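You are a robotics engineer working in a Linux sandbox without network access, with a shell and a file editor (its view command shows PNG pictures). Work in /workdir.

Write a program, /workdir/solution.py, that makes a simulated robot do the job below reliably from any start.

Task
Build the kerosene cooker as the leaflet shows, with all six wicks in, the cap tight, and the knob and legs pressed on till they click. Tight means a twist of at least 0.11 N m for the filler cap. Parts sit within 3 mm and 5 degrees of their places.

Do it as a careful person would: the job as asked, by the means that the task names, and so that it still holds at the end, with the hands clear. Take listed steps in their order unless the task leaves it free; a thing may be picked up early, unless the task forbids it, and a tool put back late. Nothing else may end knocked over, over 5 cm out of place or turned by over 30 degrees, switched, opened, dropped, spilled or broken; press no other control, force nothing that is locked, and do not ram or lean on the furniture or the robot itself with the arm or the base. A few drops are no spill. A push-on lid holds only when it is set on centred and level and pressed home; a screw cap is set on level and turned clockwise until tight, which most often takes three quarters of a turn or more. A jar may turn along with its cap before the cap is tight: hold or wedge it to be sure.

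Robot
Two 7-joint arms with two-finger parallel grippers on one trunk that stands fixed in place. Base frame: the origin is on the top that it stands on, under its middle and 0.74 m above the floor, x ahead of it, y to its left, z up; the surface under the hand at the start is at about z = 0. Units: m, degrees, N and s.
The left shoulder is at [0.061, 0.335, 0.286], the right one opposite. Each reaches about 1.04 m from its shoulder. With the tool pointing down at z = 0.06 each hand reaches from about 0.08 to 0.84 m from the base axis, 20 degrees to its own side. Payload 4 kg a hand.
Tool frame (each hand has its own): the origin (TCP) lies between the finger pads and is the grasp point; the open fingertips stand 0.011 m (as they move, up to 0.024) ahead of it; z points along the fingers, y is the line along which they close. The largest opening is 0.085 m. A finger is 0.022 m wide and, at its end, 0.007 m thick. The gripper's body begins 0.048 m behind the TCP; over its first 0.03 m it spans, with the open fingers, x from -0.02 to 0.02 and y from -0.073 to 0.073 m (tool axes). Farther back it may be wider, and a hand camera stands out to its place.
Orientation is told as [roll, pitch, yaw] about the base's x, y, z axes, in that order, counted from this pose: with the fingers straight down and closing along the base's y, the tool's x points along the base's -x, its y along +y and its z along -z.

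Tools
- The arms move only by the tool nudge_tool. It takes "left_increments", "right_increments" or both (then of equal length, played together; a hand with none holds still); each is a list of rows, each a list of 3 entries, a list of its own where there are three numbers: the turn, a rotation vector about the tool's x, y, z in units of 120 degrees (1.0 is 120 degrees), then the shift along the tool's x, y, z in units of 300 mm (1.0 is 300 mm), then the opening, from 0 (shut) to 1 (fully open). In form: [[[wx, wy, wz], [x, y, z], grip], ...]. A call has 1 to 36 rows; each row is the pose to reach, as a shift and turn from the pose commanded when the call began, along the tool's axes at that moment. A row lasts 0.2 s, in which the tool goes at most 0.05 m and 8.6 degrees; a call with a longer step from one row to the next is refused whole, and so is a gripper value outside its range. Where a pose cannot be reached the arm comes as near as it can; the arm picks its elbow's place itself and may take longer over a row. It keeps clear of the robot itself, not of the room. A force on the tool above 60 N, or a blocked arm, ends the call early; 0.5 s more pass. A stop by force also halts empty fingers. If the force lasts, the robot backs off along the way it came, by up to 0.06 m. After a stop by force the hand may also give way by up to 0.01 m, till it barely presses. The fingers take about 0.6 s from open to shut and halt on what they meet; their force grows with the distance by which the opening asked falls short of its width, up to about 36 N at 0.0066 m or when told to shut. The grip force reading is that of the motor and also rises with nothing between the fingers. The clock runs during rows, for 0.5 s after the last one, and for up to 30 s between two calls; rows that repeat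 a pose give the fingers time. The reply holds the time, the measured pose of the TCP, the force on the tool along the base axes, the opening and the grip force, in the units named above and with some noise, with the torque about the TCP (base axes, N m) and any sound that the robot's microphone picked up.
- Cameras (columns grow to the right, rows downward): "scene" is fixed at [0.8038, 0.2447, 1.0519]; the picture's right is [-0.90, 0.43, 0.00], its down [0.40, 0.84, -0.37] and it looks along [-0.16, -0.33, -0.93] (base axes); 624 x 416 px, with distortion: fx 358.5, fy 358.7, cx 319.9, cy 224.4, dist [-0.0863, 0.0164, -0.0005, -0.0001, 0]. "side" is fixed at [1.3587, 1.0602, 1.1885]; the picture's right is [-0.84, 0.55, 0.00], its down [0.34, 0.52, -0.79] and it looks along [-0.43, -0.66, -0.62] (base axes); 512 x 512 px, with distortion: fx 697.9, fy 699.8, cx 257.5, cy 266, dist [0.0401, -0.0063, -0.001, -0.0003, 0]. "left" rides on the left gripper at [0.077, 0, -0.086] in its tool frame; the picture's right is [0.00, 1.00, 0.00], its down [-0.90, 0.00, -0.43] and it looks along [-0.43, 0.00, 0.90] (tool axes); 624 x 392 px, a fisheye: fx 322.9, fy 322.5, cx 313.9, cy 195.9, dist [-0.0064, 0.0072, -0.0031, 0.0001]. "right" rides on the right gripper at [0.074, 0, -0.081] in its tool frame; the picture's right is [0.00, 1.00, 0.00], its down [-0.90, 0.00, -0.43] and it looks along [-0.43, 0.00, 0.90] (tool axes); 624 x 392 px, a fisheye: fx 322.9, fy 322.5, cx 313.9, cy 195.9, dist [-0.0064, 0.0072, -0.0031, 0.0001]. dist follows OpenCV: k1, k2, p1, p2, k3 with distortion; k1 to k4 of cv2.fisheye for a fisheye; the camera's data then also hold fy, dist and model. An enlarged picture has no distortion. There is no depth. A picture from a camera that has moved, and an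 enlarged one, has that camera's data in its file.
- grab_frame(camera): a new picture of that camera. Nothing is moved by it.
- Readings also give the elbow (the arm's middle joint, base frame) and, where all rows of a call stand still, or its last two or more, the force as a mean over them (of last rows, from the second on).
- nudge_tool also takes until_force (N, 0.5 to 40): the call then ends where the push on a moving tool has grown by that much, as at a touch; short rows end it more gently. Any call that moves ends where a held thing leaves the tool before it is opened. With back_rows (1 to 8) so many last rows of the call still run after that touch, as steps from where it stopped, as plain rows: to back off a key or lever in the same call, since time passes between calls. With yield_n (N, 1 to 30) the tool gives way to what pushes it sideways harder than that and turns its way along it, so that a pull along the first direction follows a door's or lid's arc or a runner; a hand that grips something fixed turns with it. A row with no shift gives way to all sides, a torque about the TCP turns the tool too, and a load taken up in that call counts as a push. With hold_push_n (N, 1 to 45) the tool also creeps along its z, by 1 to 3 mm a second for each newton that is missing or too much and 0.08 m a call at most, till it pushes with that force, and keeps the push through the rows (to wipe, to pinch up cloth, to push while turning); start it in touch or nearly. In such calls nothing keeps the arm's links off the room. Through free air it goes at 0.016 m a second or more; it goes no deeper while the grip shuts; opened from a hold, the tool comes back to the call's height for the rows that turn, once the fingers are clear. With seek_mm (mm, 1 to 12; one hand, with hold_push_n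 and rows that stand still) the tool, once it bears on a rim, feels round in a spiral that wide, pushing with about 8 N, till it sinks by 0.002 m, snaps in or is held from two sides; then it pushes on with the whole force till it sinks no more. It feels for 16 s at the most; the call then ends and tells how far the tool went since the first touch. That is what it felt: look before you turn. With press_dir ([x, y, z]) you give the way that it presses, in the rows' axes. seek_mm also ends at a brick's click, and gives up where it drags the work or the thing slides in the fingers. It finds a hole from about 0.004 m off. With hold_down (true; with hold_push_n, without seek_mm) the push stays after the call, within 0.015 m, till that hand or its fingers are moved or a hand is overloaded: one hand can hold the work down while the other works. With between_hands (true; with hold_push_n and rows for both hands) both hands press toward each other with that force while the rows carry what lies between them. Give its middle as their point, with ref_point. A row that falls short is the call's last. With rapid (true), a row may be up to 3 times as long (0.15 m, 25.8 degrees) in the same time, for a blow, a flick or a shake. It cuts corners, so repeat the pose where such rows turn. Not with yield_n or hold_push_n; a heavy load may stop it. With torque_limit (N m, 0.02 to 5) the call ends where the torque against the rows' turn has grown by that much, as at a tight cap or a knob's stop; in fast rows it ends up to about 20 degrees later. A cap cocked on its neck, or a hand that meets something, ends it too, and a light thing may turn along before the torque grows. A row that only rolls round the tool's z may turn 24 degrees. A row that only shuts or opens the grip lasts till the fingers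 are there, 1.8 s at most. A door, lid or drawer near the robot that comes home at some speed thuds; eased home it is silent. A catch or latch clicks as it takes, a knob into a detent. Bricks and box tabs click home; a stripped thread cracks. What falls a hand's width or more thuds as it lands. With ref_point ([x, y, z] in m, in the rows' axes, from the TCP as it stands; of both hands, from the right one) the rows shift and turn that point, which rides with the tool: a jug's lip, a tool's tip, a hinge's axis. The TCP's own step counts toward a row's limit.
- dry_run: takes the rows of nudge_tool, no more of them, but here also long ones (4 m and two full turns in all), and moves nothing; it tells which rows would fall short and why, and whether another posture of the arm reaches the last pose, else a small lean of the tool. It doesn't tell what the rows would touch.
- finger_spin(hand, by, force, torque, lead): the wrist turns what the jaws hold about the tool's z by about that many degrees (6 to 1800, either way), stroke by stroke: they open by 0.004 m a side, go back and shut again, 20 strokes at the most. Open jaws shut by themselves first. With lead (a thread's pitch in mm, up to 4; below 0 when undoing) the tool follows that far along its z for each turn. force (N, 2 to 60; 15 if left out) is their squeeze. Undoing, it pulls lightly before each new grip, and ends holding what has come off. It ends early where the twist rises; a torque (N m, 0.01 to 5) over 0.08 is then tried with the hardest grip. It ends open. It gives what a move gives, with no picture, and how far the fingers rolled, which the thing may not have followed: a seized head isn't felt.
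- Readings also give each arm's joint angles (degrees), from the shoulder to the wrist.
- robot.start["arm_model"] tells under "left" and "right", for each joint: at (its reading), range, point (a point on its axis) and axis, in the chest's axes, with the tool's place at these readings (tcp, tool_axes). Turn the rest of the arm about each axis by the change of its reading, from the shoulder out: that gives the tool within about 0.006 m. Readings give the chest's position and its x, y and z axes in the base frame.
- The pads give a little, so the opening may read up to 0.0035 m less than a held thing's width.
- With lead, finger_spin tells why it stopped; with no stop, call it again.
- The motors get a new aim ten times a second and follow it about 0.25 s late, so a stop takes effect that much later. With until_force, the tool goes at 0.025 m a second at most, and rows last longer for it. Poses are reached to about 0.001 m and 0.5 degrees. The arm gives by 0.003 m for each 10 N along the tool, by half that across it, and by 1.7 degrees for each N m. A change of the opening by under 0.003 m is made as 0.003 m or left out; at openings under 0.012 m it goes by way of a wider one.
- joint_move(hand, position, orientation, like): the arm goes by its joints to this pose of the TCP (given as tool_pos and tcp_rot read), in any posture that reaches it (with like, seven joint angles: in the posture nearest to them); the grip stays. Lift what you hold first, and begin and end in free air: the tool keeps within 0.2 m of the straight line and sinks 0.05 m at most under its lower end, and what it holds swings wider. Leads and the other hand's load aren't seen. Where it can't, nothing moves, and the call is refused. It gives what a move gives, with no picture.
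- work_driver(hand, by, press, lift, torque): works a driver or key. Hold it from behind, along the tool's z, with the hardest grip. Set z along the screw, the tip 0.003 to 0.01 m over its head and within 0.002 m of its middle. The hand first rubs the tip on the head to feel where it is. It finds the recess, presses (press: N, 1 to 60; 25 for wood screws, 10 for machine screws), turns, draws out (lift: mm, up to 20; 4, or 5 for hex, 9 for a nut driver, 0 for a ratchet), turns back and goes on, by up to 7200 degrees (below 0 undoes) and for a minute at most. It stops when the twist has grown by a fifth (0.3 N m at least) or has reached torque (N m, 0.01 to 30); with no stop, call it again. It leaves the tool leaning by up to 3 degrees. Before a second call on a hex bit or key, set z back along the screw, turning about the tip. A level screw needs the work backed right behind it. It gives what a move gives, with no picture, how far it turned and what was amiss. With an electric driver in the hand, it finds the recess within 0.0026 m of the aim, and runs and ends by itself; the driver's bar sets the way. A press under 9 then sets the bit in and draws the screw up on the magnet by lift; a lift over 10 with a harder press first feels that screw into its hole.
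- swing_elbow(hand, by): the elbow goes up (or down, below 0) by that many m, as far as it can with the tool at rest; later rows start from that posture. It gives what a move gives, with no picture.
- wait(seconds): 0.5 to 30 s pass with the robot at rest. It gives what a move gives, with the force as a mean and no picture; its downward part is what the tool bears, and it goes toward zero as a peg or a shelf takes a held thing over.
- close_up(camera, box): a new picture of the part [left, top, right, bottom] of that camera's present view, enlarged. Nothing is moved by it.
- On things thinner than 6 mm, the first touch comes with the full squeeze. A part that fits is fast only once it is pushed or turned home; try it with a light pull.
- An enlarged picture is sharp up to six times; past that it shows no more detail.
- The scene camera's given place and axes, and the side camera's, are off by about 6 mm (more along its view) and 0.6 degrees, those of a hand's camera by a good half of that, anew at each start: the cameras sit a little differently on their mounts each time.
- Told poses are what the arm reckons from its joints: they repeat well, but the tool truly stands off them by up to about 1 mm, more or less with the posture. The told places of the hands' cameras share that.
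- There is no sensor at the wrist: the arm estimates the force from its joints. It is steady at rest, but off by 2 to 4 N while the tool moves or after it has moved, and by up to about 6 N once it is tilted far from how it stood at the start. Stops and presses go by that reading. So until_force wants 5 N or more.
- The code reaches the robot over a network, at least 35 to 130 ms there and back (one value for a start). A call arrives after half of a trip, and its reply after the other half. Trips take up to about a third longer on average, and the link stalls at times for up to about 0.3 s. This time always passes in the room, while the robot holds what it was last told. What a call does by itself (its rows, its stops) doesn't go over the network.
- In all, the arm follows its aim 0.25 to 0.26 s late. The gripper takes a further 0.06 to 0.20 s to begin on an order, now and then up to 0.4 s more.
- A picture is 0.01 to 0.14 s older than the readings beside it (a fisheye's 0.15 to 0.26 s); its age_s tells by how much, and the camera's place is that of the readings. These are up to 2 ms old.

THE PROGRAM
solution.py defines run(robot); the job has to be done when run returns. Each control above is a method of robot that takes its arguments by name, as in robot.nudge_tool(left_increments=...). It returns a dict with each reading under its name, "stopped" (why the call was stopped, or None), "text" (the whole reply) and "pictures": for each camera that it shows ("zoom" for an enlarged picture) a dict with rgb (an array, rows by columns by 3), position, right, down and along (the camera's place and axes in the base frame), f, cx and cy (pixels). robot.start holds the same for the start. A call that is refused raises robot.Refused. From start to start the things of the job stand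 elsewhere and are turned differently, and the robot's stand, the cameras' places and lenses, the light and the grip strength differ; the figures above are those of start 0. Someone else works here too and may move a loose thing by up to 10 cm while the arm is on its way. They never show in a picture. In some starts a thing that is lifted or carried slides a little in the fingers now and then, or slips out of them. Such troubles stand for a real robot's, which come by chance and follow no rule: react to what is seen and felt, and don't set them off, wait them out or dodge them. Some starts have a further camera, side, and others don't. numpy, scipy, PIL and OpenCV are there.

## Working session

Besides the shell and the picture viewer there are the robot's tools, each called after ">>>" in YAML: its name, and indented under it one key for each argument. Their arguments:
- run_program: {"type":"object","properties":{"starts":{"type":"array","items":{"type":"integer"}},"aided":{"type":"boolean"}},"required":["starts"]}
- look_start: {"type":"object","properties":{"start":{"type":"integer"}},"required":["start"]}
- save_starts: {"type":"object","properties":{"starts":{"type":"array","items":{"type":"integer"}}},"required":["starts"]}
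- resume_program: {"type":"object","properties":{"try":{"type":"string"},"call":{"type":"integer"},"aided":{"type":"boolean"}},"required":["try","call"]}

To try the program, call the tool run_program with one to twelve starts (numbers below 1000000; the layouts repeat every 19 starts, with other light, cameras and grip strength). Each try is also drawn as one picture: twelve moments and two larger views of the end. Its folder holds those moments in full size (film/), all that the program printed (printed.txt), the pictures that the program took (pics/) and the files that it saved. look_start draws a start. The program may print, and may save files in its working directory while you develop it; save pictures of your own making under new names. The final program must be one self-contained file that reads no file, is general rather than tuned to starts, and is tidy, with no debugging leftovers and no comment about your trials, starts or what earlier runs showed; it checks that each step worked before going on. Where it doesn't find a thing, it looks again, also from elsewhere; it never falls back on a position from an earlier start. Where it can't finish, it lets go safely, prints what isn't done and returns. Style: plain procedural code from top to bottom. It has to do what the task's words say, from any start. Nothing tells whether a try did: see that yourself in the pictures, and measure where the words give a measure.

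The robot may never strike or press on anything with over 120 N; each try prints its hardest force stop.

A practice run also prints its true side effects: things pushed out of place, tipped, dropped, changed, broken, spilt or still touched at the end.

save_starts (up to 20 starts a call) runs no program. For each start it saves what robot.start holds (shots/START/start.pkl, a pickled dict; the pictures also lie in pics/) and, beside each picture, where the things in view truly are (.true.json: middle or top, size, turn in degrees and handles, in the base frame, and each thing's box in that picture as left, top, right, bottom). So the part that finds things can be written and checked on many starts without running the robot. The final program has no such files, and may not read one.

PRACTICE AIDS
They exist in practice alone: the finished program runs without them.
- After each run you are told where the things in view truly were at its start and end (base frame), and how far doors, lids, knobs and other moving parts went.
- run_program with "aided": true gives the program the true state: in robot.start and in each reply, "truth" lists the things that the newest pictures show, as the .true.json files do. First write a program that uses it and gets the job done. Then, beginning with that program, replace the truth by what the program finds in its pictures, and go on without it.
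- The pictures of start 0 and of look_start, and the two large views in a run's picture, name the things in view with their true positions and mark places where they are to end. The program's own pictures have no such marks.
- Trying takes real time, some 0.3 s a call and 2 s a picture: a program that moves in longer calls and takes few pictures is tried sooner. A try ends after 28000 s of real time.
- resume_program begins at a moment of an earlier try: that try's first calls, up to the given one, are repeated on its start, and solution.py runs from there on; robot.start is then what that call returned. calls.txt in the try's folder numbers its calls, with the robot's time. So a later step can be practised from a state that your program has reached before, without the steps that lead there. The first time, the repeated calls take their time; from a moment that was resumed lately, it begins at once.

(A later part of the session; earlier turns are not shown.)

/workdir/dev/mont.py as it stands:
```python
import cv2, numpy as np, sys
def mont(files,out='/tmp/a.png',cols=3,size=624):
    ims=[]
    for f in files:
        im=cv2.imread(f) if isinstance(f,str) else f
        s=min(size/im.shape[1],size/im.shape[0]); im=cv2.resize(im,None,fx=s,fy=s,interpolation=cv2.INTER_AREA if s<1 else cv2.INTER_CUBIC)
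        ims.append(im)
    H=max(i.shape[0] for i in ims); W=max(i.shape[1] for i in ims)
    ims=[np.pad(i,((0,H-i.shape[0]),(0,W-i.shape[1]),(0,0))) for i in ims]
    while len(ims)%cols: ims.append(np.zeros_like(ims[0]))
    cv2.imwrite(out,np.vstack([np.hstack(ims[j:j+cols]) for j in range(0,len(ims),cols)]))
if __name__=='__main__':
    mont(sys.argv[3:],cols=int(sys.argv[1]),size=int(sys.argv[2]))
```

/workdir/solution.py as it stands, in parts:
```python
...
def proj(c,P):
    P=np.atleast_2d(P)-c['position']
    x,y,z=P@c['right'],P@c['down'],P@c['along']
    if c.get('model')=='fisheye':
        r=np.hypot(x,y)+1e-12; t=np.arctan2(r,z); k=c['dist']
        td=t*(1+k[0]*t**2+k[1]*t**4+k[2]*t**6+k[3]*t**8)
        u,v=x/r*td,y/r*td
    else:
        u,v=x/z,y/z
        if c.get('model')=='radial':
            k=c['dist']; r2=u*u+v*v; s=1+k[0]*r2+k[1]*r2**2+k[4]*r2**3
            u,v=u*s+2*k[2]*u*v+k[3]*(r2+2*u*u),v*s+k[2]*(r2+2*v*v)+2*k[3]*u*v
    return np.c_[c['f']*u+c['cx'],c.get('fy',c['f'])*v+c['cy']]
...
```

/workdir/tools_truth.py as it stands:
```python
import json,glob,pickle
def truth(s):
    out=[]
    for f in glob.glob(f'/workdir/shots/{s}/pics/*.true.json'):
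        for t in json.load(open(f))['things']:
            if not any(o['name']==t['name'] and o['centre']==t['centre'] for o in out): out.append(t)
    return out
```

View /tmp/a.png

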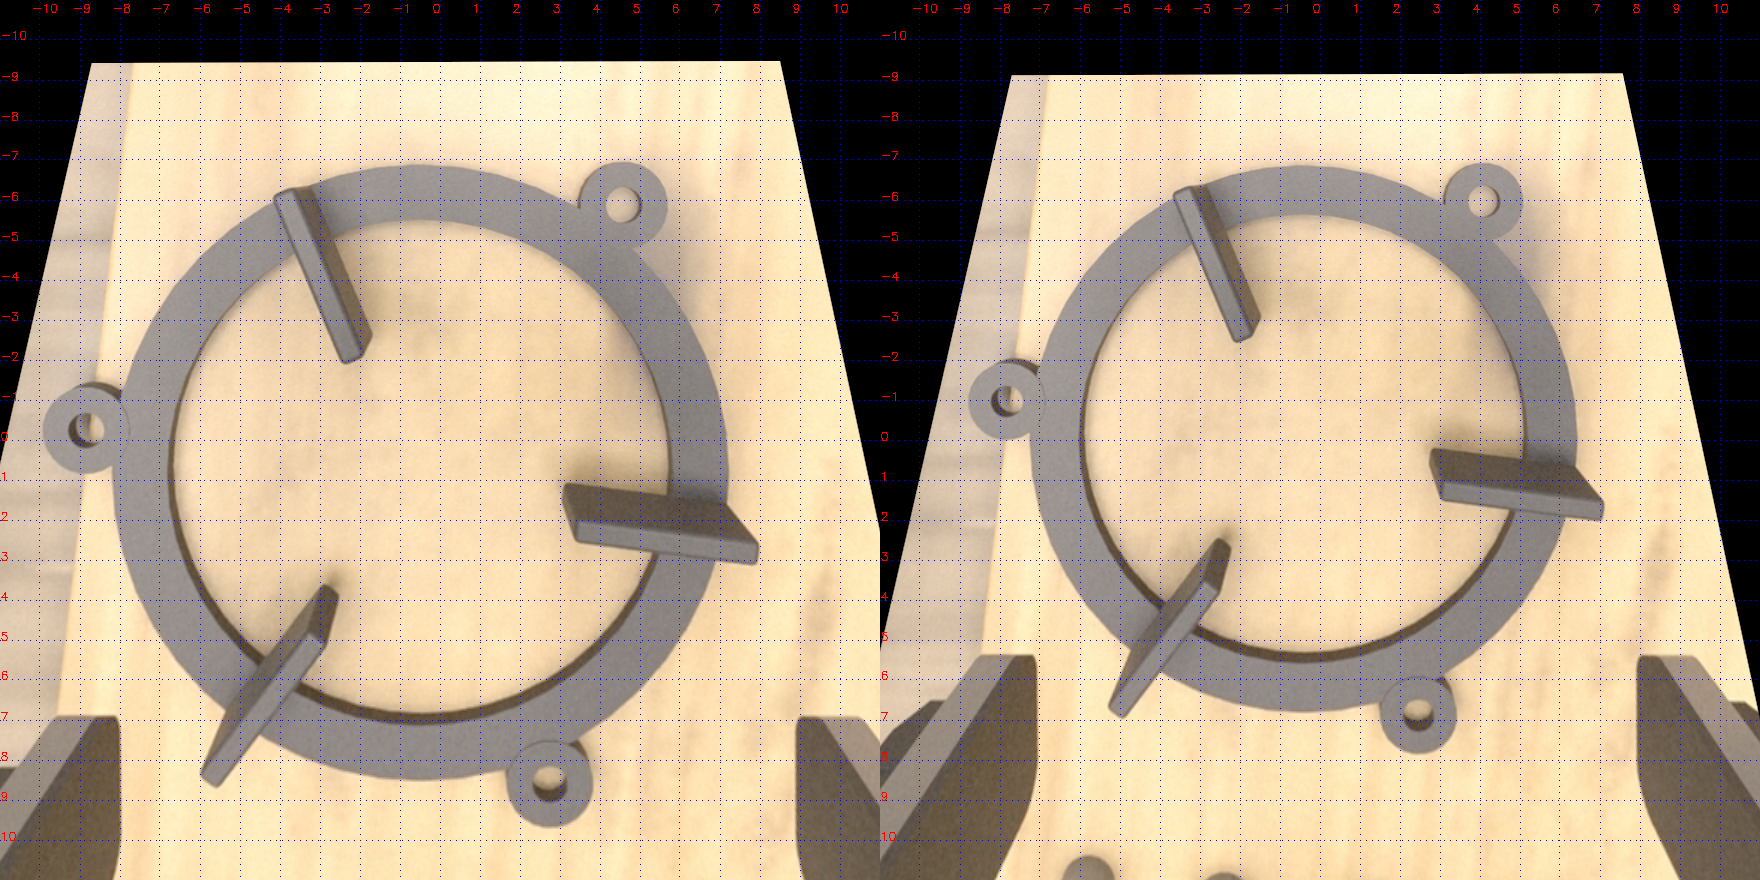

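View /tmp/b.png

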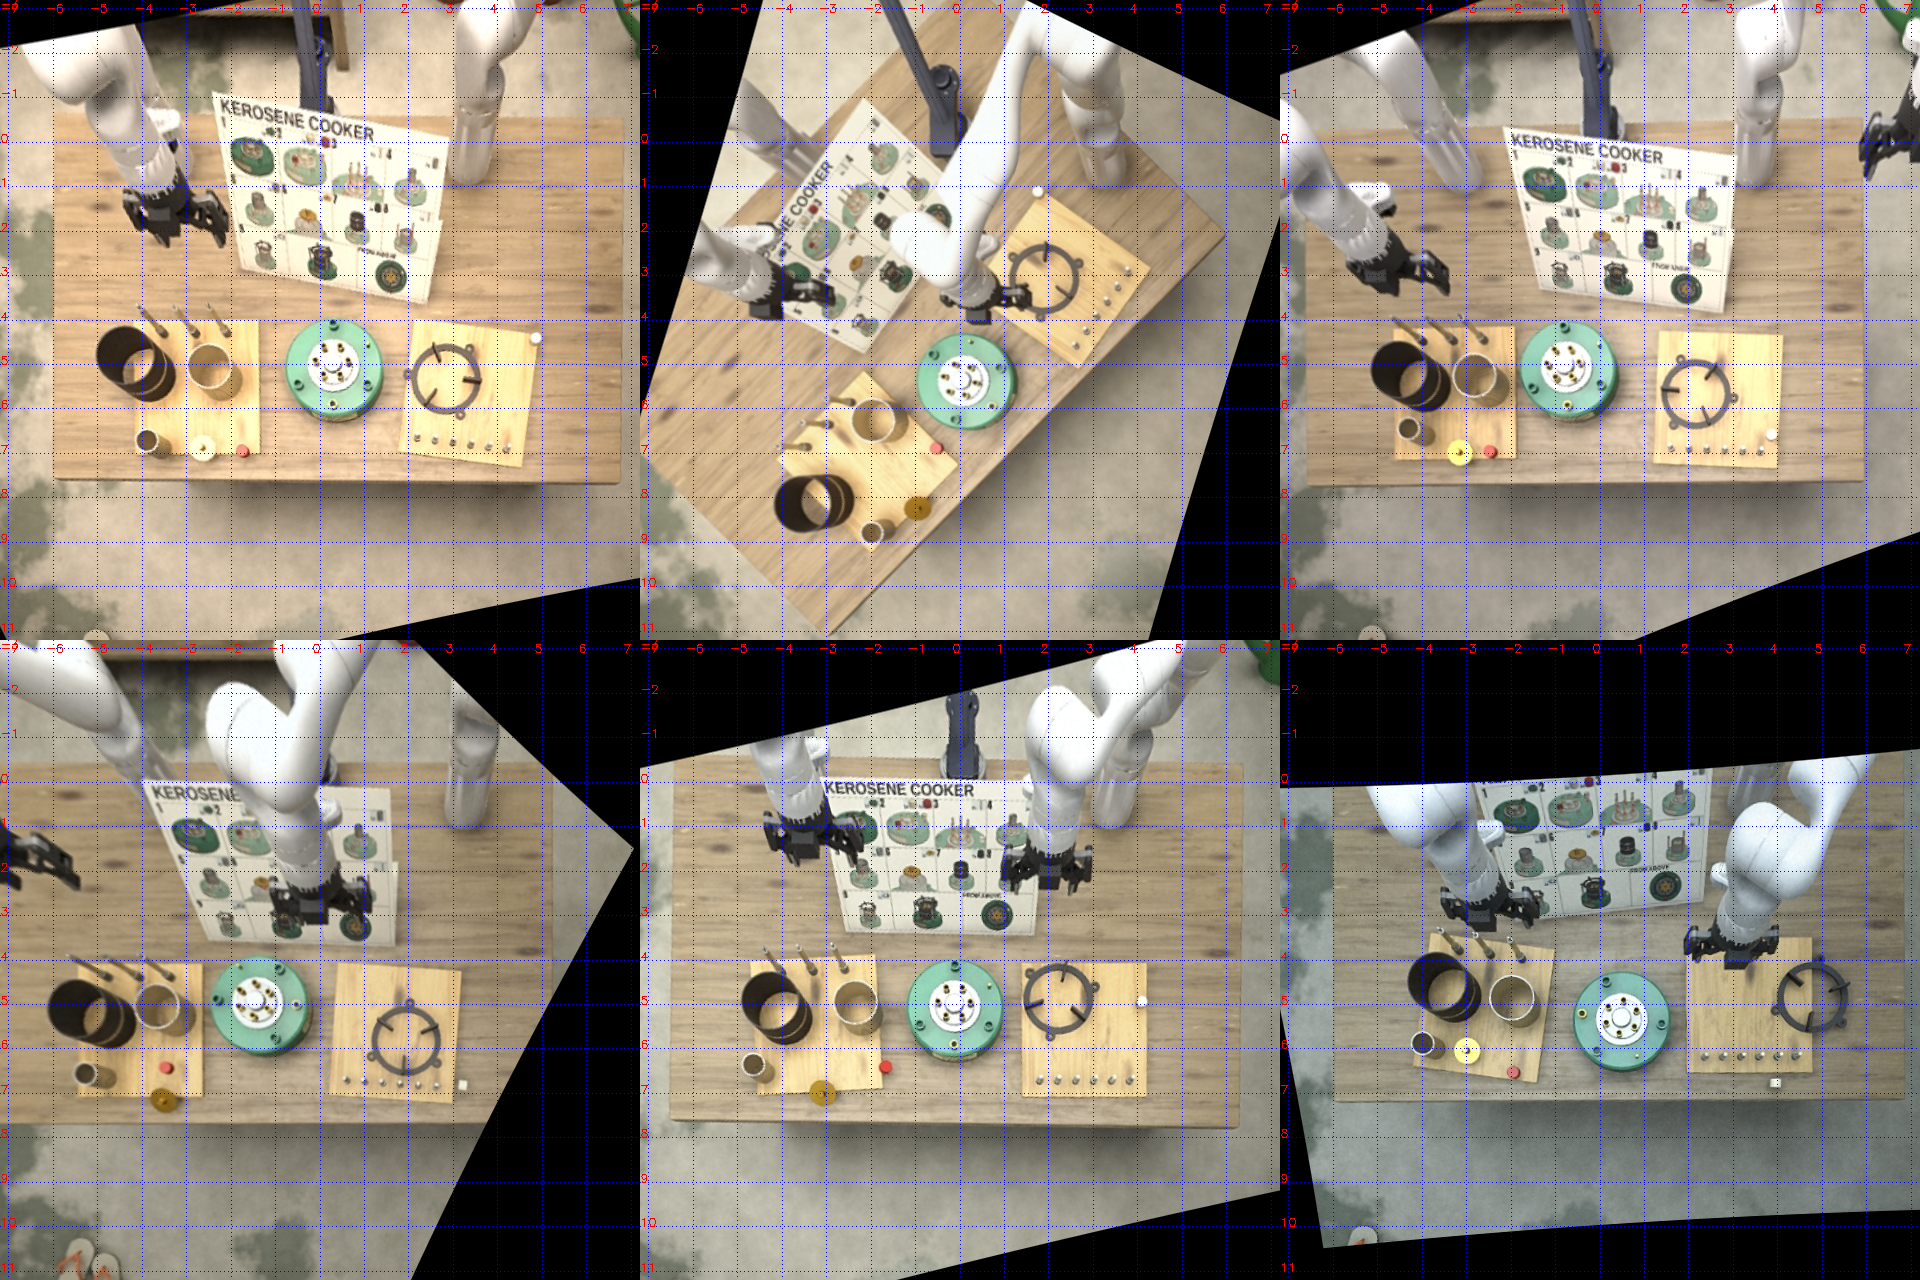

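```bash
cd /workdir
mkdir -p dev/src; cat > dev/src/10_head.py <<'E'
"""Builds the kerosene cooker in the leaflet's order: knob and cap, six wicks, small sleeve, wide
sleeve, flame spreader, heat shield, three legs, pan ring.

Every thing has a small outline model. It is found by matching that outline to the edges in the
cameras' pictures, measured again just before it is gripped, once more in the fingers, and a last
time in its place. Poses are 4 x 4 matrices in the base frame; a thing's own frame lies in the
middle of its foot, with z along its axis.
"""
from types import SimpleNamespace

import cv2
import numpy as np
from scipy.spatial.transform import Rotation

MM = 0.001
HANDS = ("left", "right")
UP = np.array([0.0, 0.0, 1.0])
BOARD_TOP = 9 * MM

S = SimpleNamespace()


# ---------------------------------------------------------------- poses

def unit(v):
    return v / (np.linalg.norm(v, axis=-1, keepdims=True) + 1e-12)


def pose(position=(0, 0, 0), turn=None):
    T = np.eye(4)
    T[:3, 3] = position
    if turn is not None:
        T[:3, :3] = turn
    return T


def turn_by(rotvec):
    return pose(turn=Rotation.from_rotvec(rotvec).as_matrix())


def turn_z(degrees):
    c, s = np.cos(np.radians(degrees)), np.sin(np.radians(degrees))
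    return np.array([[c, -s, 0, 0], [s, c, 0, 0], [0, 0, 1, 0], [0, 0, 0, 1.0]])


def turn_y(degrees):
    c, s = np.cos(np.radians(degrees)), np.sin(np.radians(degrees))
    return np.array([[c, 0, s, 0], [0, 1, 0, 0], [-s, 0, c, 0], [0, 0, 0, 1.0]])


def inverse(T):
    return pose(-T[:3, :3].T @ T[:3, 3], T[:3, :3].T)


def apply(T, points):
    return np.asarray(points) @ T[:3, :3].T + T[:3, 3]


def shifted(T, by):
    return pose(T[:3, 3] + by, T[:3, :3])


def rotvec_of(T):
    return Rotation.from_matrix(T[:3, :3]).as_rotvec()


def angle_between(a, b):
    return np.degrees(np.arccos(np.clip(unit(a) @ unit(b), -1, 1)))


def turn_between(A, B):
    return np.degrees(np.arccos(np.clip((np.sum(A[:3, :3] * B[:3, :3]) - 1) / 2, -1, 1)))


def tilt_of(T):
    return angle_between(T[:3, 2], UP)


def heading(v):
    return np.degrees(np.arctan2(v[1], v[0]))


def polar(radius, degrees):
    return radius * np.cos(np.radians(degrees)), radius * np.sin(np.radians(degrees))


def grid(centre, reach, step):
    steps = np.arange(-round(reach / step), round(reach / step) + 1) * step
    return np.stack(np.meshgrid(centre[0] + steps, centre[1] + steps), axis=-1).reshape(-1, 2)


DOWN = turn_y(180)

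E
cat > dev/src/20_shapes.py <<'E'

# ---------------------------------------------------------------- the things' shapes, in mm

def shape(radius, height, circles=(), walls=(), solids=(), lines=(), colour=None, face=()):
    """circles: (r, z, x, y) edges; walls: (r, z0, z1, x, y) cylinders whose sides show;
    solids: (r_in, r_out, z0, z1, x, y) tubes that hide and obstruct; lines: straight edges;
    face: points that should show the named colour."""
    def table(rows, width):
        return np.array([list(row) + [0] * (width - len(row)) for row in rows], float).reshape(-1, width) * MM
    return SimpleNamespace(radius=radius * MM, height=height * MM, circles=table(circles, 4),
                           walls=table(walls, 5), solids=table(solids, 6), lines=table(lines, 6),
                           colour=colour, face=table(face, 3))


def around(radius, z, count):
    return [(*polar(radius, 360 * k / count), z) for k in range(count)]


def polygon(corners):
    return [(*a, *b) for a, b in zip(corners, corners[1:] + corners[:1])]


def tube_shape(outer, inner, height, colour=None, face=()):
    return shape(outer, height, [(outer, height), (inner + 0.5, height), (outer, 0), (inner + 0.5, 0)],
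                 [(outer, 0, height)], [(inner, outer, 0, height)], colour=colour, face=face)


TUBES = [polar(34, 30 + 60 * k) for k in range(6)]
SOCKETS = [polar(85, 60 + 120 * k) for k in range(3)]
NECK = polar(85, 0)
SPINDLE = polar(85, 120)
FINS = (0, 120, 240)

SHAPES = {
    "tank": shape(
        105, 87,
        [(100.2, 55), (105, 50), (54.4, 61), (41, 67.5), (18.6, 79), (9.1, 66, *NECK), (6.3, 66, *NECK),
         (2.8, 73, *SPINDLE)]
        + [(r, z, *at) for at in TUBES for r, z in ((6.8, 87), (4.5, 85.8))]
        + [(r, 70, *at) for at in SOCKETS for r in (10.5, 8)],
        [(4, 56, 71.5, *SPINDLE), (9.1, 56, 66, *NECK)],
        [(0, 105, 0, 50), (0, 100, 50, 55), (0, 56, 55, 60), (0, 42.7, 60, 66), (0, 20.7, 66, 77.5),
         (0, 9.1, 55, 66, *NECK), (0, 4, 55, 72, *SPINDLE)]
        + [(5.7, 6.8, 66, 87, *at) for at in TUBES] + [(0, 10.5, 55, 70, *at) for at in SOCKETS],
        colour="green", face=around(68, 55, 12)),
    "board": shape(205, 9, lines=polygon([(150, 140, 9), (-150, 140, 9), (-150, -140, 9), (150, -140, 9)]),
                   colour="bright", face=[(x, y, 9) for x in (-135, 0, 135) for y in (-125, 0, 125)]),
    "leaflet": shape(270, 253, lines=polygon([(0, 215, 0), (0, -215, 0), (-160, -215, 253), (-160, 215, 253)]),
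                     colour="white", face=[(-160 * k, y, 253 * k) for k in (0.04, 0.35, 0.65, 0.9)
                                           for y in (-205, -100, 0, 100, 205)]),
    "cap": shape(13.1, 17, [(12, 17), (13.1, 16), (13.1, 0), (9.6, 0)], [(13.1, 0, 16)],
                 [(9.6, 13.1, 0, 16), (0, 13.1, 14, 16)], colour="red", face=around(6, 12, 3) + around(6, 5, 3)),
    "knob": shape(11.4, 18, [(10.4, 18), (11.4, 17), (11.4, 0), (4.8, 0)], [(11.4, 0, 17)],
                  [(0, 11.4, 0, 17)], colour="white", face=around(6, 16, 5)),
    "wick": shape(4, 40, [(3, 40), (4, 39), (3.6, 0.4)], [(4, 1, 39)], [(0, 4, 0.8, 39)],
                  colour="white", face=around(1.2, 40, 3)),
    "small sleeve": tube_shape(24.3, 21.5, 65),
    "wide sleeve": tube_shape(46.3, 43.5, 75),
    "spreader": shape(29, 26, [(6.4, 26), (7.8, 24.6), (28.7, 9)], [(7.8, 10, 24.6)],
                      [(0, 29, 6, 8.7), (0, 20.5, 0, 6), (0, 7.8, 9, 24.6)]),
    "shield": tube_shape(60, 57.3, 100, colour="dark", face=around(59, 80, 8)),
    "leg": shape(6, 121, [(2, 121), (5.9, 108), (5.6, 0.4)], [(6, 1, 108), (3.3, 109, 118.5)],
                 [(0, 6, 0.8, 108), (0, 3.3, 108, 119)]),
    "ring": shape(
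        96, 27, [(77, 4), (63, 4)] + [(r, 4, *at) for at in SOCKETS for r in (11, 4.3)],
        solids=[(63, 77, 0, 4)] + [(4.3, 11, 0, 4, *at) for at in SOCKETS]
        + [(0, 3, 4, 27, *polar(r, fin)) for fin in FINS for r in range(39, 76, 5)],
        lines=[(*apply(turn_z(fin), (37, y, 26.5)), *apply(turn_z(fin), (76, y, 26.5)))
               for fin in FINS for y in (-2.5, 2.5)],
        colour="dark", face=around(70, 4, 12)),
    "wick holder": shape(7.5, 16, [(7.5, 16), (5.2, 16), (7.5, 0)], [(7.5, 0, 16)], [(5.2, 7.5, 0, 16)]),
    "leg holder": shape(10, 25, [(10, 25), (7.4, 25), (10, 0)], [(10, 0, 25)], [(7.4, 10, 0, 25)]),
}


def middle_of(kind, T):
    return apply(T, (0, 0, SHAPES[kind].height / 2))


def finger_tip(width):
    """How far the fingertips stand ahead of the tool's origin at this opening."""
    return np.sqrt(0.05715 ** 2 - (width / 2 - 0.0049) ** 2) - 0.0328


def hand_boxes(width):
    """The gripper as boxes (low corner, high corner) in the tool frame; the fingers come first."""
    half, tip = width / 2 / MM, finger_tip(width) / MM
    finger = [(-11, half, tip - 38, 11, half + 7.5, tip),
              (-8, half + 7, tip - 40, 8, half + 13.5, tip - 6),
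              (-16, half - 1, tip - 56, 16, half + 32, tip - 38)]
    boxes = finger + [(x0, -y1, z0, x1, -y0, z1) for x0, y0, z0, x1, y1, z1 in finger]
    boxes += [(-23, -min(half + 49, 77), tip - 72, 23, min(half + 49, 77), tip - 54),
              (-23, -77, -100, 23, 77, tip - 72),
              (-56, -17, -123, -28, 17, -82),
              (30, -17, -125, 100, 17, -77),
              (-41, -41, -200, 41, 41, -97),
              (30, -51, -166, 80, 51, -137),
              (-49, -49, -355, 49, 49, -200)]
    return np.array(boxes).reshape(-1, 2, 3) * MM


def outline(kind, T, eye, spacing):
    """Points and tangents, in the thing's own frame, of the edges that it shows to an eye."""
    form = SHAPES[kind]
    eye = apply(inverse(T), eye)
    points, tangents = [], []
    for r, z, x, y in form.circles:
        count = int(np.clip(2 * np.pi * r / spacing, 8, 72))
        a = (np.arange(count) + 0.5) * 2 * np.pi / count
        points.append(np.c_[x + r * np.cos(a), y + r * np.sin(a), np.full(count, z)])
        tangents.append(np.c_[-np.sin(a), np.cos(a), np.zeros(count)])
    lines = list(form.lines)
    for r, z0, z1, x, y in form.walls:
        away = np.hypot(eye[0] - x, eye[1] - y)
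        if away > 1.5 * r:
            for side in (-1, 1):
                dx, dy = polar(r, heading(eye[:2] - (x, y)) + side * np.degrees(np.arccos(r / away)))
                lines.append(np.array([x + dx, y + dy, z0, x + dx, y + dy, z1]))
    for line in lines:
        run = line[3:] - line[:3]
        count = int(min(np.linalg.norm(np.cross(run, unit(eye - line[:3]))) / spacing, 36))
        points.append(line[:3] + run * ((np.arange(count) + 0.5) / max(count, 1))[:, None])
        tangents.append(np.tile(unit(run), (count, 1)))
    points, tangents = np.vstack(points), np.vstack(tangents)
    free = ~behind_solids(points, eye, form.solids, 0.35 * MM)
    return points[free], tangents[free]


def behind_solids(points, eye, solids, shrink):
    """Which points are hidden from the eye by upright tubes (all in one frame)."""
    inner, outer, z0, z1, x, y = solids.T[:, :, None]
    ray = eye - points
    rise = np.where(np.abs(ray[:, 2]) < 1e-9, 1e-9, ray[:, 2])
    a, b = (z0 + shrink - points[:, 2]) / rise, (z1 - shrink - points[:, 2]) / rise
    enter, leave = np.maximum(np.minimum(a, b), 0), np.minimum(np.maximum(a, b), 1)
    dx, dy = points[:, 0] - x, points[:, 1] - y
    nearest = -(dx * ray[:, 0] + dy * ray[:, 1]) / (ray[:, 0] ** 2 + ray[:, 1] ** 2 + 1e-12)
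    radii = [np.hypot(dx + t * ray[:, 0], dy + t * ray[:, 1])
             for t in (np.clip(nearest, enter, leave), enter, leave)]
    hollow = (inner > 0) & (np.maximum(radii[1], radii[2]) < inner + shrink)
    return ((enter < leave) & (radii[0] < outer - shrink) & ~hollow).any(axis=0)


def behind_boxes(points, eye, boxes):
    ray = eye - points
    ray = np.where(np.abs(ray) < 1e-9, 1e-9, ray)
    a, b = (boxes[:, None, 0] - points) / ray, (boxes[:, None, 1] - points) / ray
    enter, leave = np.minimum(a, b).max(axis=2), np.maximum(a, b).min(axis=2)
    return (np.maximum(enter, 0) < np.minimum(leave, 1)).any(axis=0)

E
cat > dev/src/30_vision.py <<'E'

# ---------------------------------------------------------------- reading pictures

def camera_pose(picture):
    u, _, v = np.linalg.svd(np.c_[picture["right"], picture["down"], picture["along"]])
    return pose(picture["position"], u @ v)


def make_view(camera, picture, tool=None, width=None):
    rgb = picture["rgb"].astype(np.float32)
    return SimpleNamespace(camera=camera, told=camera_pose(picture), f=picture["f"], rgb=rgb, maps={},
                           centre=np.array([picture["cx"], picture["cy"]]), tool=tool, width=width)


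def eye_pose(view):
    return view.told @ S.mount_error[view.camera]


def project(view, points, eye=None):
    local = apply(inverse(eye_pose(view) if eye is None else eye), points)
    return local[..., :2] / np.maximum(local[..., 2:], 1e-3) * view.f + view.centre


def pixel_size(view, point):
    return max(apply(inverse(eye_pose(view)), point)[2], 0.02) / view.f


def sample(image, pixels):
    pixels = np.asarray(pixels, np.float32)
    return cv2.remap(image, pixels[..., 0], pixels[..., 1], cv2.INTER_LINEAR, borderMode=cv2.BORDER_CONSTANT)


def gradients(view, blur):
    """Colour gradients along columns and rows, as a share of the brightness nearby."""
    blur = 2 ** (round(2 * np.log2(max(blur, 1))) / 2)
    if blur not in view.maps:
        smooth = cv2.GaussianBlur(view.rgb, (0, 0), blur)
        size = int(12 * blur) | 1
        level = cv2.blur(cv2.blur(smooth, (size, size)), (size, size)) + 20
        view.maps[blur] = [cv2.Sobel(smooth, -1, dx, 1 - dx) * (blur / 8) / level for dx in (1, 0)]
    return view.maps[blur]


def edge_field(view, blur):
    """Per pixel: how surely an edge runs there, times (cos, sin) of twice its normal's angle."""
    key = ("edges", round(2 * np.log2(max(blur, 1))))
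    if key not in view.maps:
        gx, gy = gradients(view, blur / 1.4)
        xx, yy, xy = (gx * gx).sum(axis=2), (gy * gy).sum(axis=2), (gx * gy).sum(axis=2)
        field = np.dstack([xx - yy, 2 * xy]) / (xx + yy + 0.07 ** 2)[..., None]
        view.maps[key] = cv2.GaussianBlur(field, (0, 0), max(blur / 2, 0.5))
    return view.maps[key]


def colour_field(view, colour):
    """Per pixel: how well it shows a colour, from 0 to 1, judged against the rest of the picture."""
    if colour not in view.maps:
        log = np.log(cv2.GaussianBlur(view.rgb, (0, 0), 1) + 10)
        r, g, b = np.moveaxis(log - np.median(log[::4, ::4], axis=(0, 1)), 2, 0)
        amount = {"red": (r - 2 * g + b - 0.15) / 0.3, "green": (g - r - 0.15) / 0.25,
                  "white": np.minimum((b - 0.1) / 0.3, (b - r + 0.02) / 0.12), "bright": (r - 0.02) / 0.15,
                  "dark": (-r - 0.25) / 0.35}[colour]
        view.maps[colour] = np.clip(amount, 0, 1)
    return view.maps[colour]


def in_sight(view, points, others=()):
    """Which points lie in the picture and are hidden neither by the fingers nor by other things."""
    eye = eye_pose(view)[:3, 3]
    pixels = project(view, points)
    free = ((pixels > 3) & (pixels < np.array(view.rgb.shape[1::-1]) - 4)).all(axis=1)
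    if view.tool is not None:
        to_tool = inverse(view.tool)
        fingers = hand_boxes(view.width)[:7] + np.array([-1, 1])[:, None] * (0.5 * MM, 0, 0.5 * MM)
        free &= ~behind_boxes(apply(to_tool, points), apply(to_tool, eye), fingers)
    for kind, T in others:
        to_thing = inverse(T)
        free &= ~behind_solids(apply(to_thing, points), apply(to_thing, eye), SHAPES[kind].solids, 0.1 * MM)
    return free


def edge_normals(view, T, points, tangents):
    pixels = project(view, apply(T, points))
    along = unit(project(view, apply(T, points + 0.2 * MM * tangents)) - pixels)
    return pixels, np.c_[-along[:, 1], along[:, 0]]


def scan(kind, views, stances, spots, step):
    """Scores, about 0 to 1, for a thing in each stance (a pose at x = y = 0) on each spot (x, y)."""
    form = SHAPES[kind]
    spacing = max(form.radius, form.height / 2) / 5
    scores = np.zeros((len(stances), len(spots)))
    tiles = np.unique(np.floor((spots - spots.min(axis=0)) / max(0.1, 40 * step)), axis=0, return_inverse=True)[1]
    for tile in range(tiles.max() + 1):
        chosen = tiles.ravel() == tile
        centre = np.append(spots[chosen].mean(axis=0), 0)
        offsets = np.c_[spots[chosen], np.zeros(chosen.sum())] - centre
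        for view in views:
            eye = eye_pose(view)
            to_eye = inverse(eye)
            moved = (offsets @ eye[:3, :3]).astype(np.float32)[:, None]
            field = edge_field(view, step / 2 / pixel_size(view, centre))

            def look_up(image, points):
                local = apply(to_eye, points).astype(np.float32) + moved
                depth = np.float32(view.f) / np.maximum(local[..., 2], 1e-3)
                return cv2.remap(image, local[..., 0] * depth + np.float32(view.centre[0]),
                                 local[..., 1] * depth + np.float32(view.centre[1]), cv2.INTER_LINEAR)

            for k, stance in enumerate(stances):
                T = shifted(stance, centre)
                points, tangents = outline(kind, T, eye[:3, 3], spacing)
                nx, ny = edge_normals(view, T, points, tangents)[1].T
                wanted = np.c_[nx * nx - ny * ny, 2 * nx * ny].astype(np.float32).ravel()
                score = look_up(field, apply(T, points)).reshape(len(offsets), -1) @ wanted / len(points)
                if form.colour:
                    shade = look_up(colour_field(view, form.colour), apply(T, form.face)).mean(axis=1)
                    score = score * (0.5 + 0.5 * shade) + 0.15 * shade
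                scores[k, chosen] += score / len(views)
    return scores


def best_matches(kind, views, stances, spots, step, count=1, apart=0.0):
    """The best-scoring (score, pose) pairs; with apart, no two of them nearer than that."""
    scores = scan(kind, views, stances, spots, step)
    found = []
    for _ in range(count):
        k, i = np.unravel_index(scores.argmax(), scores.shape)
        found.append((scores[k, i], shifted(stances[k], (*spots[i], 0))))
        near = np.linalg.norm(spots - spots[i], axis=1) < max(apart, 3 * step)
        scores[slice(None) if apart else k, near] = -1
    return found


def match_edges(kind, T, view, scale, others):
    """Pairs each visible outline point with the nearest clear edge across it."""
    form = SHAPES[kind]
    points, tangents = outline(kind, T, eye_pose(view)[:3, 3], max(form.radius, form.height / 2) / 16)
    free = in_sight(view, apply(T, points), others)
    points, tangents = points[free], tangents[free]
    if len(points) < 6:
        return None
    pixels, normals = edge_normals(view, T, points, tangents)
    blur = max(scale / pixel_size(view, middle_of(kind, T)), 1)
    reach = np.linspace(-5, 5, 21) * blur
    line = pixels[:, None] + normals[:, None] * reach[:, None]
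    gx, gy = (sample(g, line) for g in gradients(view, blur))
    nx, ny = normals.T[:, :, None, None]
    across, along = np.linalg.norm(gx * nx + gy * ny, axis=2), np.linalg.norm(gx * ny - gy * nx, axis=2)
    before, here, after = across[:, :-2], across[:, 1:-1], across[:, 2:]
    sure = (here >= before) * (here > after) * (here > 1.8 * along[:, 1:-1]) * here ** 2 / (here ** 2 + 0.035 ** 2)
    row, best = np.arange(len(points)), (sure * np.exp(-(reach[1:-1] / blur) ** 2 / 18)).argmax(axis=1)
    before, here, after = before[row, best], here[row, best], after[row, best]
    offset = reach[best + 1] + blur / 4 * np.clip((after - before) / (2 * here - before - after + 1e-9), -1, 1)
    return SimpleNamespace(view=view, points=points, normals=normals, edges=pixels + normals * offset[:, None],
                           offset=offset, sure=sure[row, best], blur=blur)


def fit(kind, start, views, spread, frame=None, others=(), coarse=0.8 * MM, calibrate=False):
    """Moves a thing's outline onto the pictures' edges. spread tells how far the start pose may be
    off, in mm along and degrees about the axes of frame. With calibrate, the camera's mounting is
    fitted too. Returns the pose and the share of the outline that lies on an edge."""
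    frame = pose(middle_of(kind, start), start[:3, :3]) if frame is None else frame
    in_frame = inverse(frame) @ start
    camera = views[0].camera
    mounting = S.mount_error[camera]
    spread = np.array(list(spread) + ([5, 5, 5, 0.6, 0.6, 0.6] if calibrate else []), float)
    spread *= np.resize([MM] * 3 + [np.radians(1)] * 3, len(spread))

    def poses(x):
        x = x * spread
        return (frame @ pose(x[:3]) @ turn_by(x[3:6]) @ in_frame,
                mounting @ pose(x[6:9]) @ turn_by(x[9:]) if calibrate else None)

    def misses(x, matches):
        T, error = poses(x)
        return np.concatenate([
            ((project(m.view, apply(T, m.points), m.view.told @ error if calibrate else None) - m.edges)
             * m.normals).sum(axis=1) for m in matches])

    finest = min(pixel_size(view, middle_of(kind, start)) for view in views)
    scales = [coarse / 2 ** k for k in range(5) if coarse / 2 ** k > 1.3 * finest] + [finest]
    x, T = np.zeros(len(spread)), start
    for scale in np.repeat(scales, 3):
        matches = [m for m in (match_edges(kind, T, view, scale, others) for view in views) if m]
        if not matches:
            return start, 0.0
        blur = np.concatenate([np.full(len(m.sure), m.blur) for m in matches])
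        worth = np.concatenate([m.sure * min(1, 60 / len(m.sure)) / (0.7 * m.blur) ** 2 for m in matches])
        miss = misses(x, matches)
        slope = np.stack([(misses(x + 1e-3 * e, matches) - miss) / 1e-3 for e in np.eye(len(x))], axis=1)
        change = np.zeros(len(x))
        for width in (3, 2, 1.2, 1.2):
            weight = worth / (1 + ((miss + slope @ change) / (width * blur)) ** 2) ** 2
            change = -np.linalg.solve(slope.T * weight @ slope + np.eye(len(x)), slope.T * weight @ miss + x)
        x += change
        T, error = poses(x)
        if calibrate:
            S.mount_error[camera] = error
    return T, agreement(kind, T, views, others)


def agreement(kind, T, views, others=()):
    """The share of a thing's visible outline that lies on an edge of the pictures."""
    matches = [m for m in (match_edges(kind, T, view, 0.15 * MM, others) for view in views) if m]
    hits = [m.sure * np.exp(-(m.offset / (1.6 * m.blur)) ** 2) for m in matches]
    return float(np.concatenate(hits).sum() / max(sum(map(len, hits)), 20)) if hits else 0.0

E
cat > dev/build.py <<'E'
import glob,sys,re
def source(debug=True,extra=()):
    txt=''.join(open(f).read() for f in sorted(glob.glob('/workdir/dev/src/*.py')))
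    if not debug:
        txt=''.join(l for l in txt.splitlines(True) if not l.rstrip().endswith('#DBG'))
    else:
        txt+='\n'+open('/workdir/dev/dbg.py').read()
    for f in extra: txt+='\n'+open(f).read()
    return txt
def load():
    import types
    m=types.ModuleType('sol'); src=source(); open('/tmp/sol_dev.py','w').write(src); exec(compile(src,'/tmp/sol_dev.py','exec'),m.__dict__); return m
if __name__=='__main__':
    a=sys.argv[1:]
    if a[:1]==['final']: open('/workdir/solution.py','w').write(source(False).rstrip()+'\n')
    else: open('/workdir/solution.py','w').write(source(True,a))
    compile(open('/workdir/solution.py').read(),'solution.py','exec')
E
cat > dev/dbg.py <<'E'
np.set_printoptions(suppress=True, linewidth=200, legacy='1.25')
def overlay(view, items, scale=1, others=()):
    im=cv2.resize(np.clip(view.rgb[...,::-1],0,255).astype(np.uint8),None,fx=scale,fy=scale,interpolation=cv2.INTER_CUBIC)
    for kind,T in items:
        f=SHAPES[kind]
        P=apply(T,outline(kind,T,eye_pose(view)[:3,3],max(f.radius,f.height/2)/10)[0]); P=P[in_sight(view,P,others)]
        for u,v in (project(view,P)+.5)*scale-.5:
            cv2.circle(im,(int(u*16),int(v*16)),16,(255,0,255),-1,cv2.LINE_AA,4)
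    return im
def fmt(T):
    return '[%.1f %.1f %.1f] tilt %.1f hd %.0f yaw %.1f'%(*(T[:3,3]*1000),tilt_of(T),heading(T[:3,2]),heading(T[:3,0]))
E
cat > dev/t6.py <<'E'
import build,pickle,time,sys
sys.path.insert(0,'/workdir')
from tools_truth import truth
from mont import mont
globals().update(build.load().__dict__)
S.mount_error={c:np.eye(4) for c in ('left','right','scene')}
ims=[]
for s in range(19):
    c=dict(pickle.load(open(f'/workdir/shots/{s}/start.pkl','rb'))['pictures']['scene'])
    K=np.array([[c['f'],0,c['cx']],[0,c['fy'],c['cy']],[0,0,1]]); K2=K.copy(); K2[1,1]=c['f']
    c['rgb']=cv2.undistort(c['rgb'],K,np.array(c['dist']),None,K2)
    v=make_view('scene',c); t0=time.time()
    sc,T=best_matches('tank',[v],[np.eye(4)],grid((0.5,0),0.36,0.006),0.006)[0]
    tk=[t for t in truth(s) if t['name']=='cooker tank'][0]
    sp=grid(T[:2,3],0.42,0.008); d=np.linalg.norm(sp-T[:2,3],axis=1)
    B=best_matches('board',[v],[turn_z(a) for a in range(0,180,4)],sp[(d>0.22)&(d<0.42)&(sp[:,0]>0.1)],0.008,3,0.3)
    row=unit(B[0][1][:3,3]-B[1][1][:3,3]); out=np.cross(row,UP); out*=np.sign(out@T[:3,3])
    Lf=best_matches('leaflet',[v],[turn_z(heading(out)+a) for a in range(-30,31,3)],grid(T[:3,3]-0.22*out,0.14,0.008),0.008,2,0.05)
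    print(s,round(sc,2),np.round((T[:2,3]-tk['centre'][:2])*1000),[(round(b[0],2),round(np.linalg.norm(b[1][:2,3]-T[:2,3]),2),round(heading(b[1][:3,0])-heading(out))) for b in B],[round(l[0],2) for l in Lf],np.round([(Lf[0][1][:3,3]-T[:3,3])@out,(Lf[0][1][:3,3]-T[:3,3])@row],2),round(heading(Lf[0][1][:3,0])-heading(out)),round(time.time()-t0,1))
    ims.append(overlay(v,[('tank',T),('board',B[0][1]),('board',B[1][1]),('leaflet',Lf[0][1])]))
mont(ims,cols=5,size=400)
E
cd dev; python3 t6.py
```

```text
0 0.28 [  5. -13.] [(0.62, 0.32, 175), (0.51, 0.31, -1), (0.36, 0.41, 3)] [0.55, 0.28] [-0.25  0.07] 3 0.7
1 0.28 [ 2. -3.] [(0.53, 0.31, 55), (0.44, 0.38, 155), (0.4, 0.29, 47)] [0.26, 0.23] [-0.35 -0.04] 30 0.8
2 0.42 [ 18. -15.] [(0.76, 0.27, -1), (0.46, 0.32, 175), (0.37, 0.32, 175)] [0.48, 0.3] [-0.16  0.02] -6 0.7
3 0.42 [ 2. 18.] [(0.57, 0.33, 177), (0.44, 0.26, 1), (0.44, 0.37, 177)] [0.56, 0.31] [-0.17  0.13] -6 0.6
4 0.46 [3. 1.] [(0.68, 0.28, 50), (0.43, 0.36, 130), (0.43, 0.3, 46)] [0.16, 0.16] [-0.17 -0.07] 27 0.9
5 0.44 [-10. -24.] [(0.62, 0.32, 5), (0.43, 0.3, 177), (0.41, 0.31, 101)] [0.6, 0.32] [-0.18  0.08] 0 1.0
6 0.35 [18.  6.] [(0.61, 0.26, 41), (0.44, 0.37, 53), (0.43, 0.3, 41)] [0.17, 0.16] [-0.12 -0.06] 24 0.7
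7 0.48 [6. 0.] [(0.67, 0.31, 9), (0.45, 0.29, 5), (0.44, 0.32, 93)] [0.33, 0.31] [-0.18 -0.04] 3 0.7
8 0.39 [-7. -3.] [(0.62, 0.3, 233), (0.52, 0.35, 233), (0.48, 0.31, 61)] [0.21, 0.2] [-0.18 -0.17] 24 0.7
9 0.31 [-12.   5.] [(0.76, 0.31, 172), (0.48, 0.32, 4), (0.43, 0.33, 4)] [0.51, 0.38] [-0.18 -0.01] -3 0.7
10 0.26 [-4. -1.] [(0.65, 0.29, -1), (0.5, 0.31, 171), (0.39, 0.39, 95)] [0.26, 0.22] [-0.26 -0.02] 6 0.7
11 0.46 [-8. -4.] [(0.53, 0.29, -1), (0.46, 0.3, -1), (0.43, 0.39, -1)] [0.3, 0.26] [-0.23  0.05] 0 0.7
12 0.35 [10. -6.] [(0.71, 0.31, 2), (0.51, 0.27, 2), (0.37, 0.36, 10)] [0.2, 0.19] [-0.22  0.  ] 9 1.0
13 0.3 [ 3. -2.] [(0.77, 0.29, 177), (0.54, 0.28, 1), (0.4, 0.31, 1)] [0.46, 0.34] [-0.16  0.08] 0 0.8
14 0.3 [1. 4.] [(0.84, 0.31, 3), (0.45, 0.3, -1), (0.39, 0.37, -1)] [0.35, 0.19] [-0.21  0.06] -9 0.7
15 0.39 [0. 4.] [(0.63, 0.29, 49), (0.42, 0.35, 49), (0.39, 0.3, 137)] [0.2, 0.18] [-0.11 -0.08] 30 0.7
16 0.35 [ 0. -2.] [(0.67, 0.31, -2), (0.64, 0.3, 2), (0.33, 0.35, 82)] [0.23, 0.21] [-0.29  0.04] -6 0.7
17 0.54 [0. 9.] [(0.83, 0.32, 224), (0.51, 0.34, 220), (0.48, 0.28, 56)] [0.16, 0.15] [-0.27 -0.1 ] -24 0.9
18 0.28 [ -8. -10.] [(0.64, 0.3, 42), (0.52, 0.37, 58), (0.5, 0.29, 42)] [0.18, 0.18] [-0.21 -0.18] 30 0.9
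```

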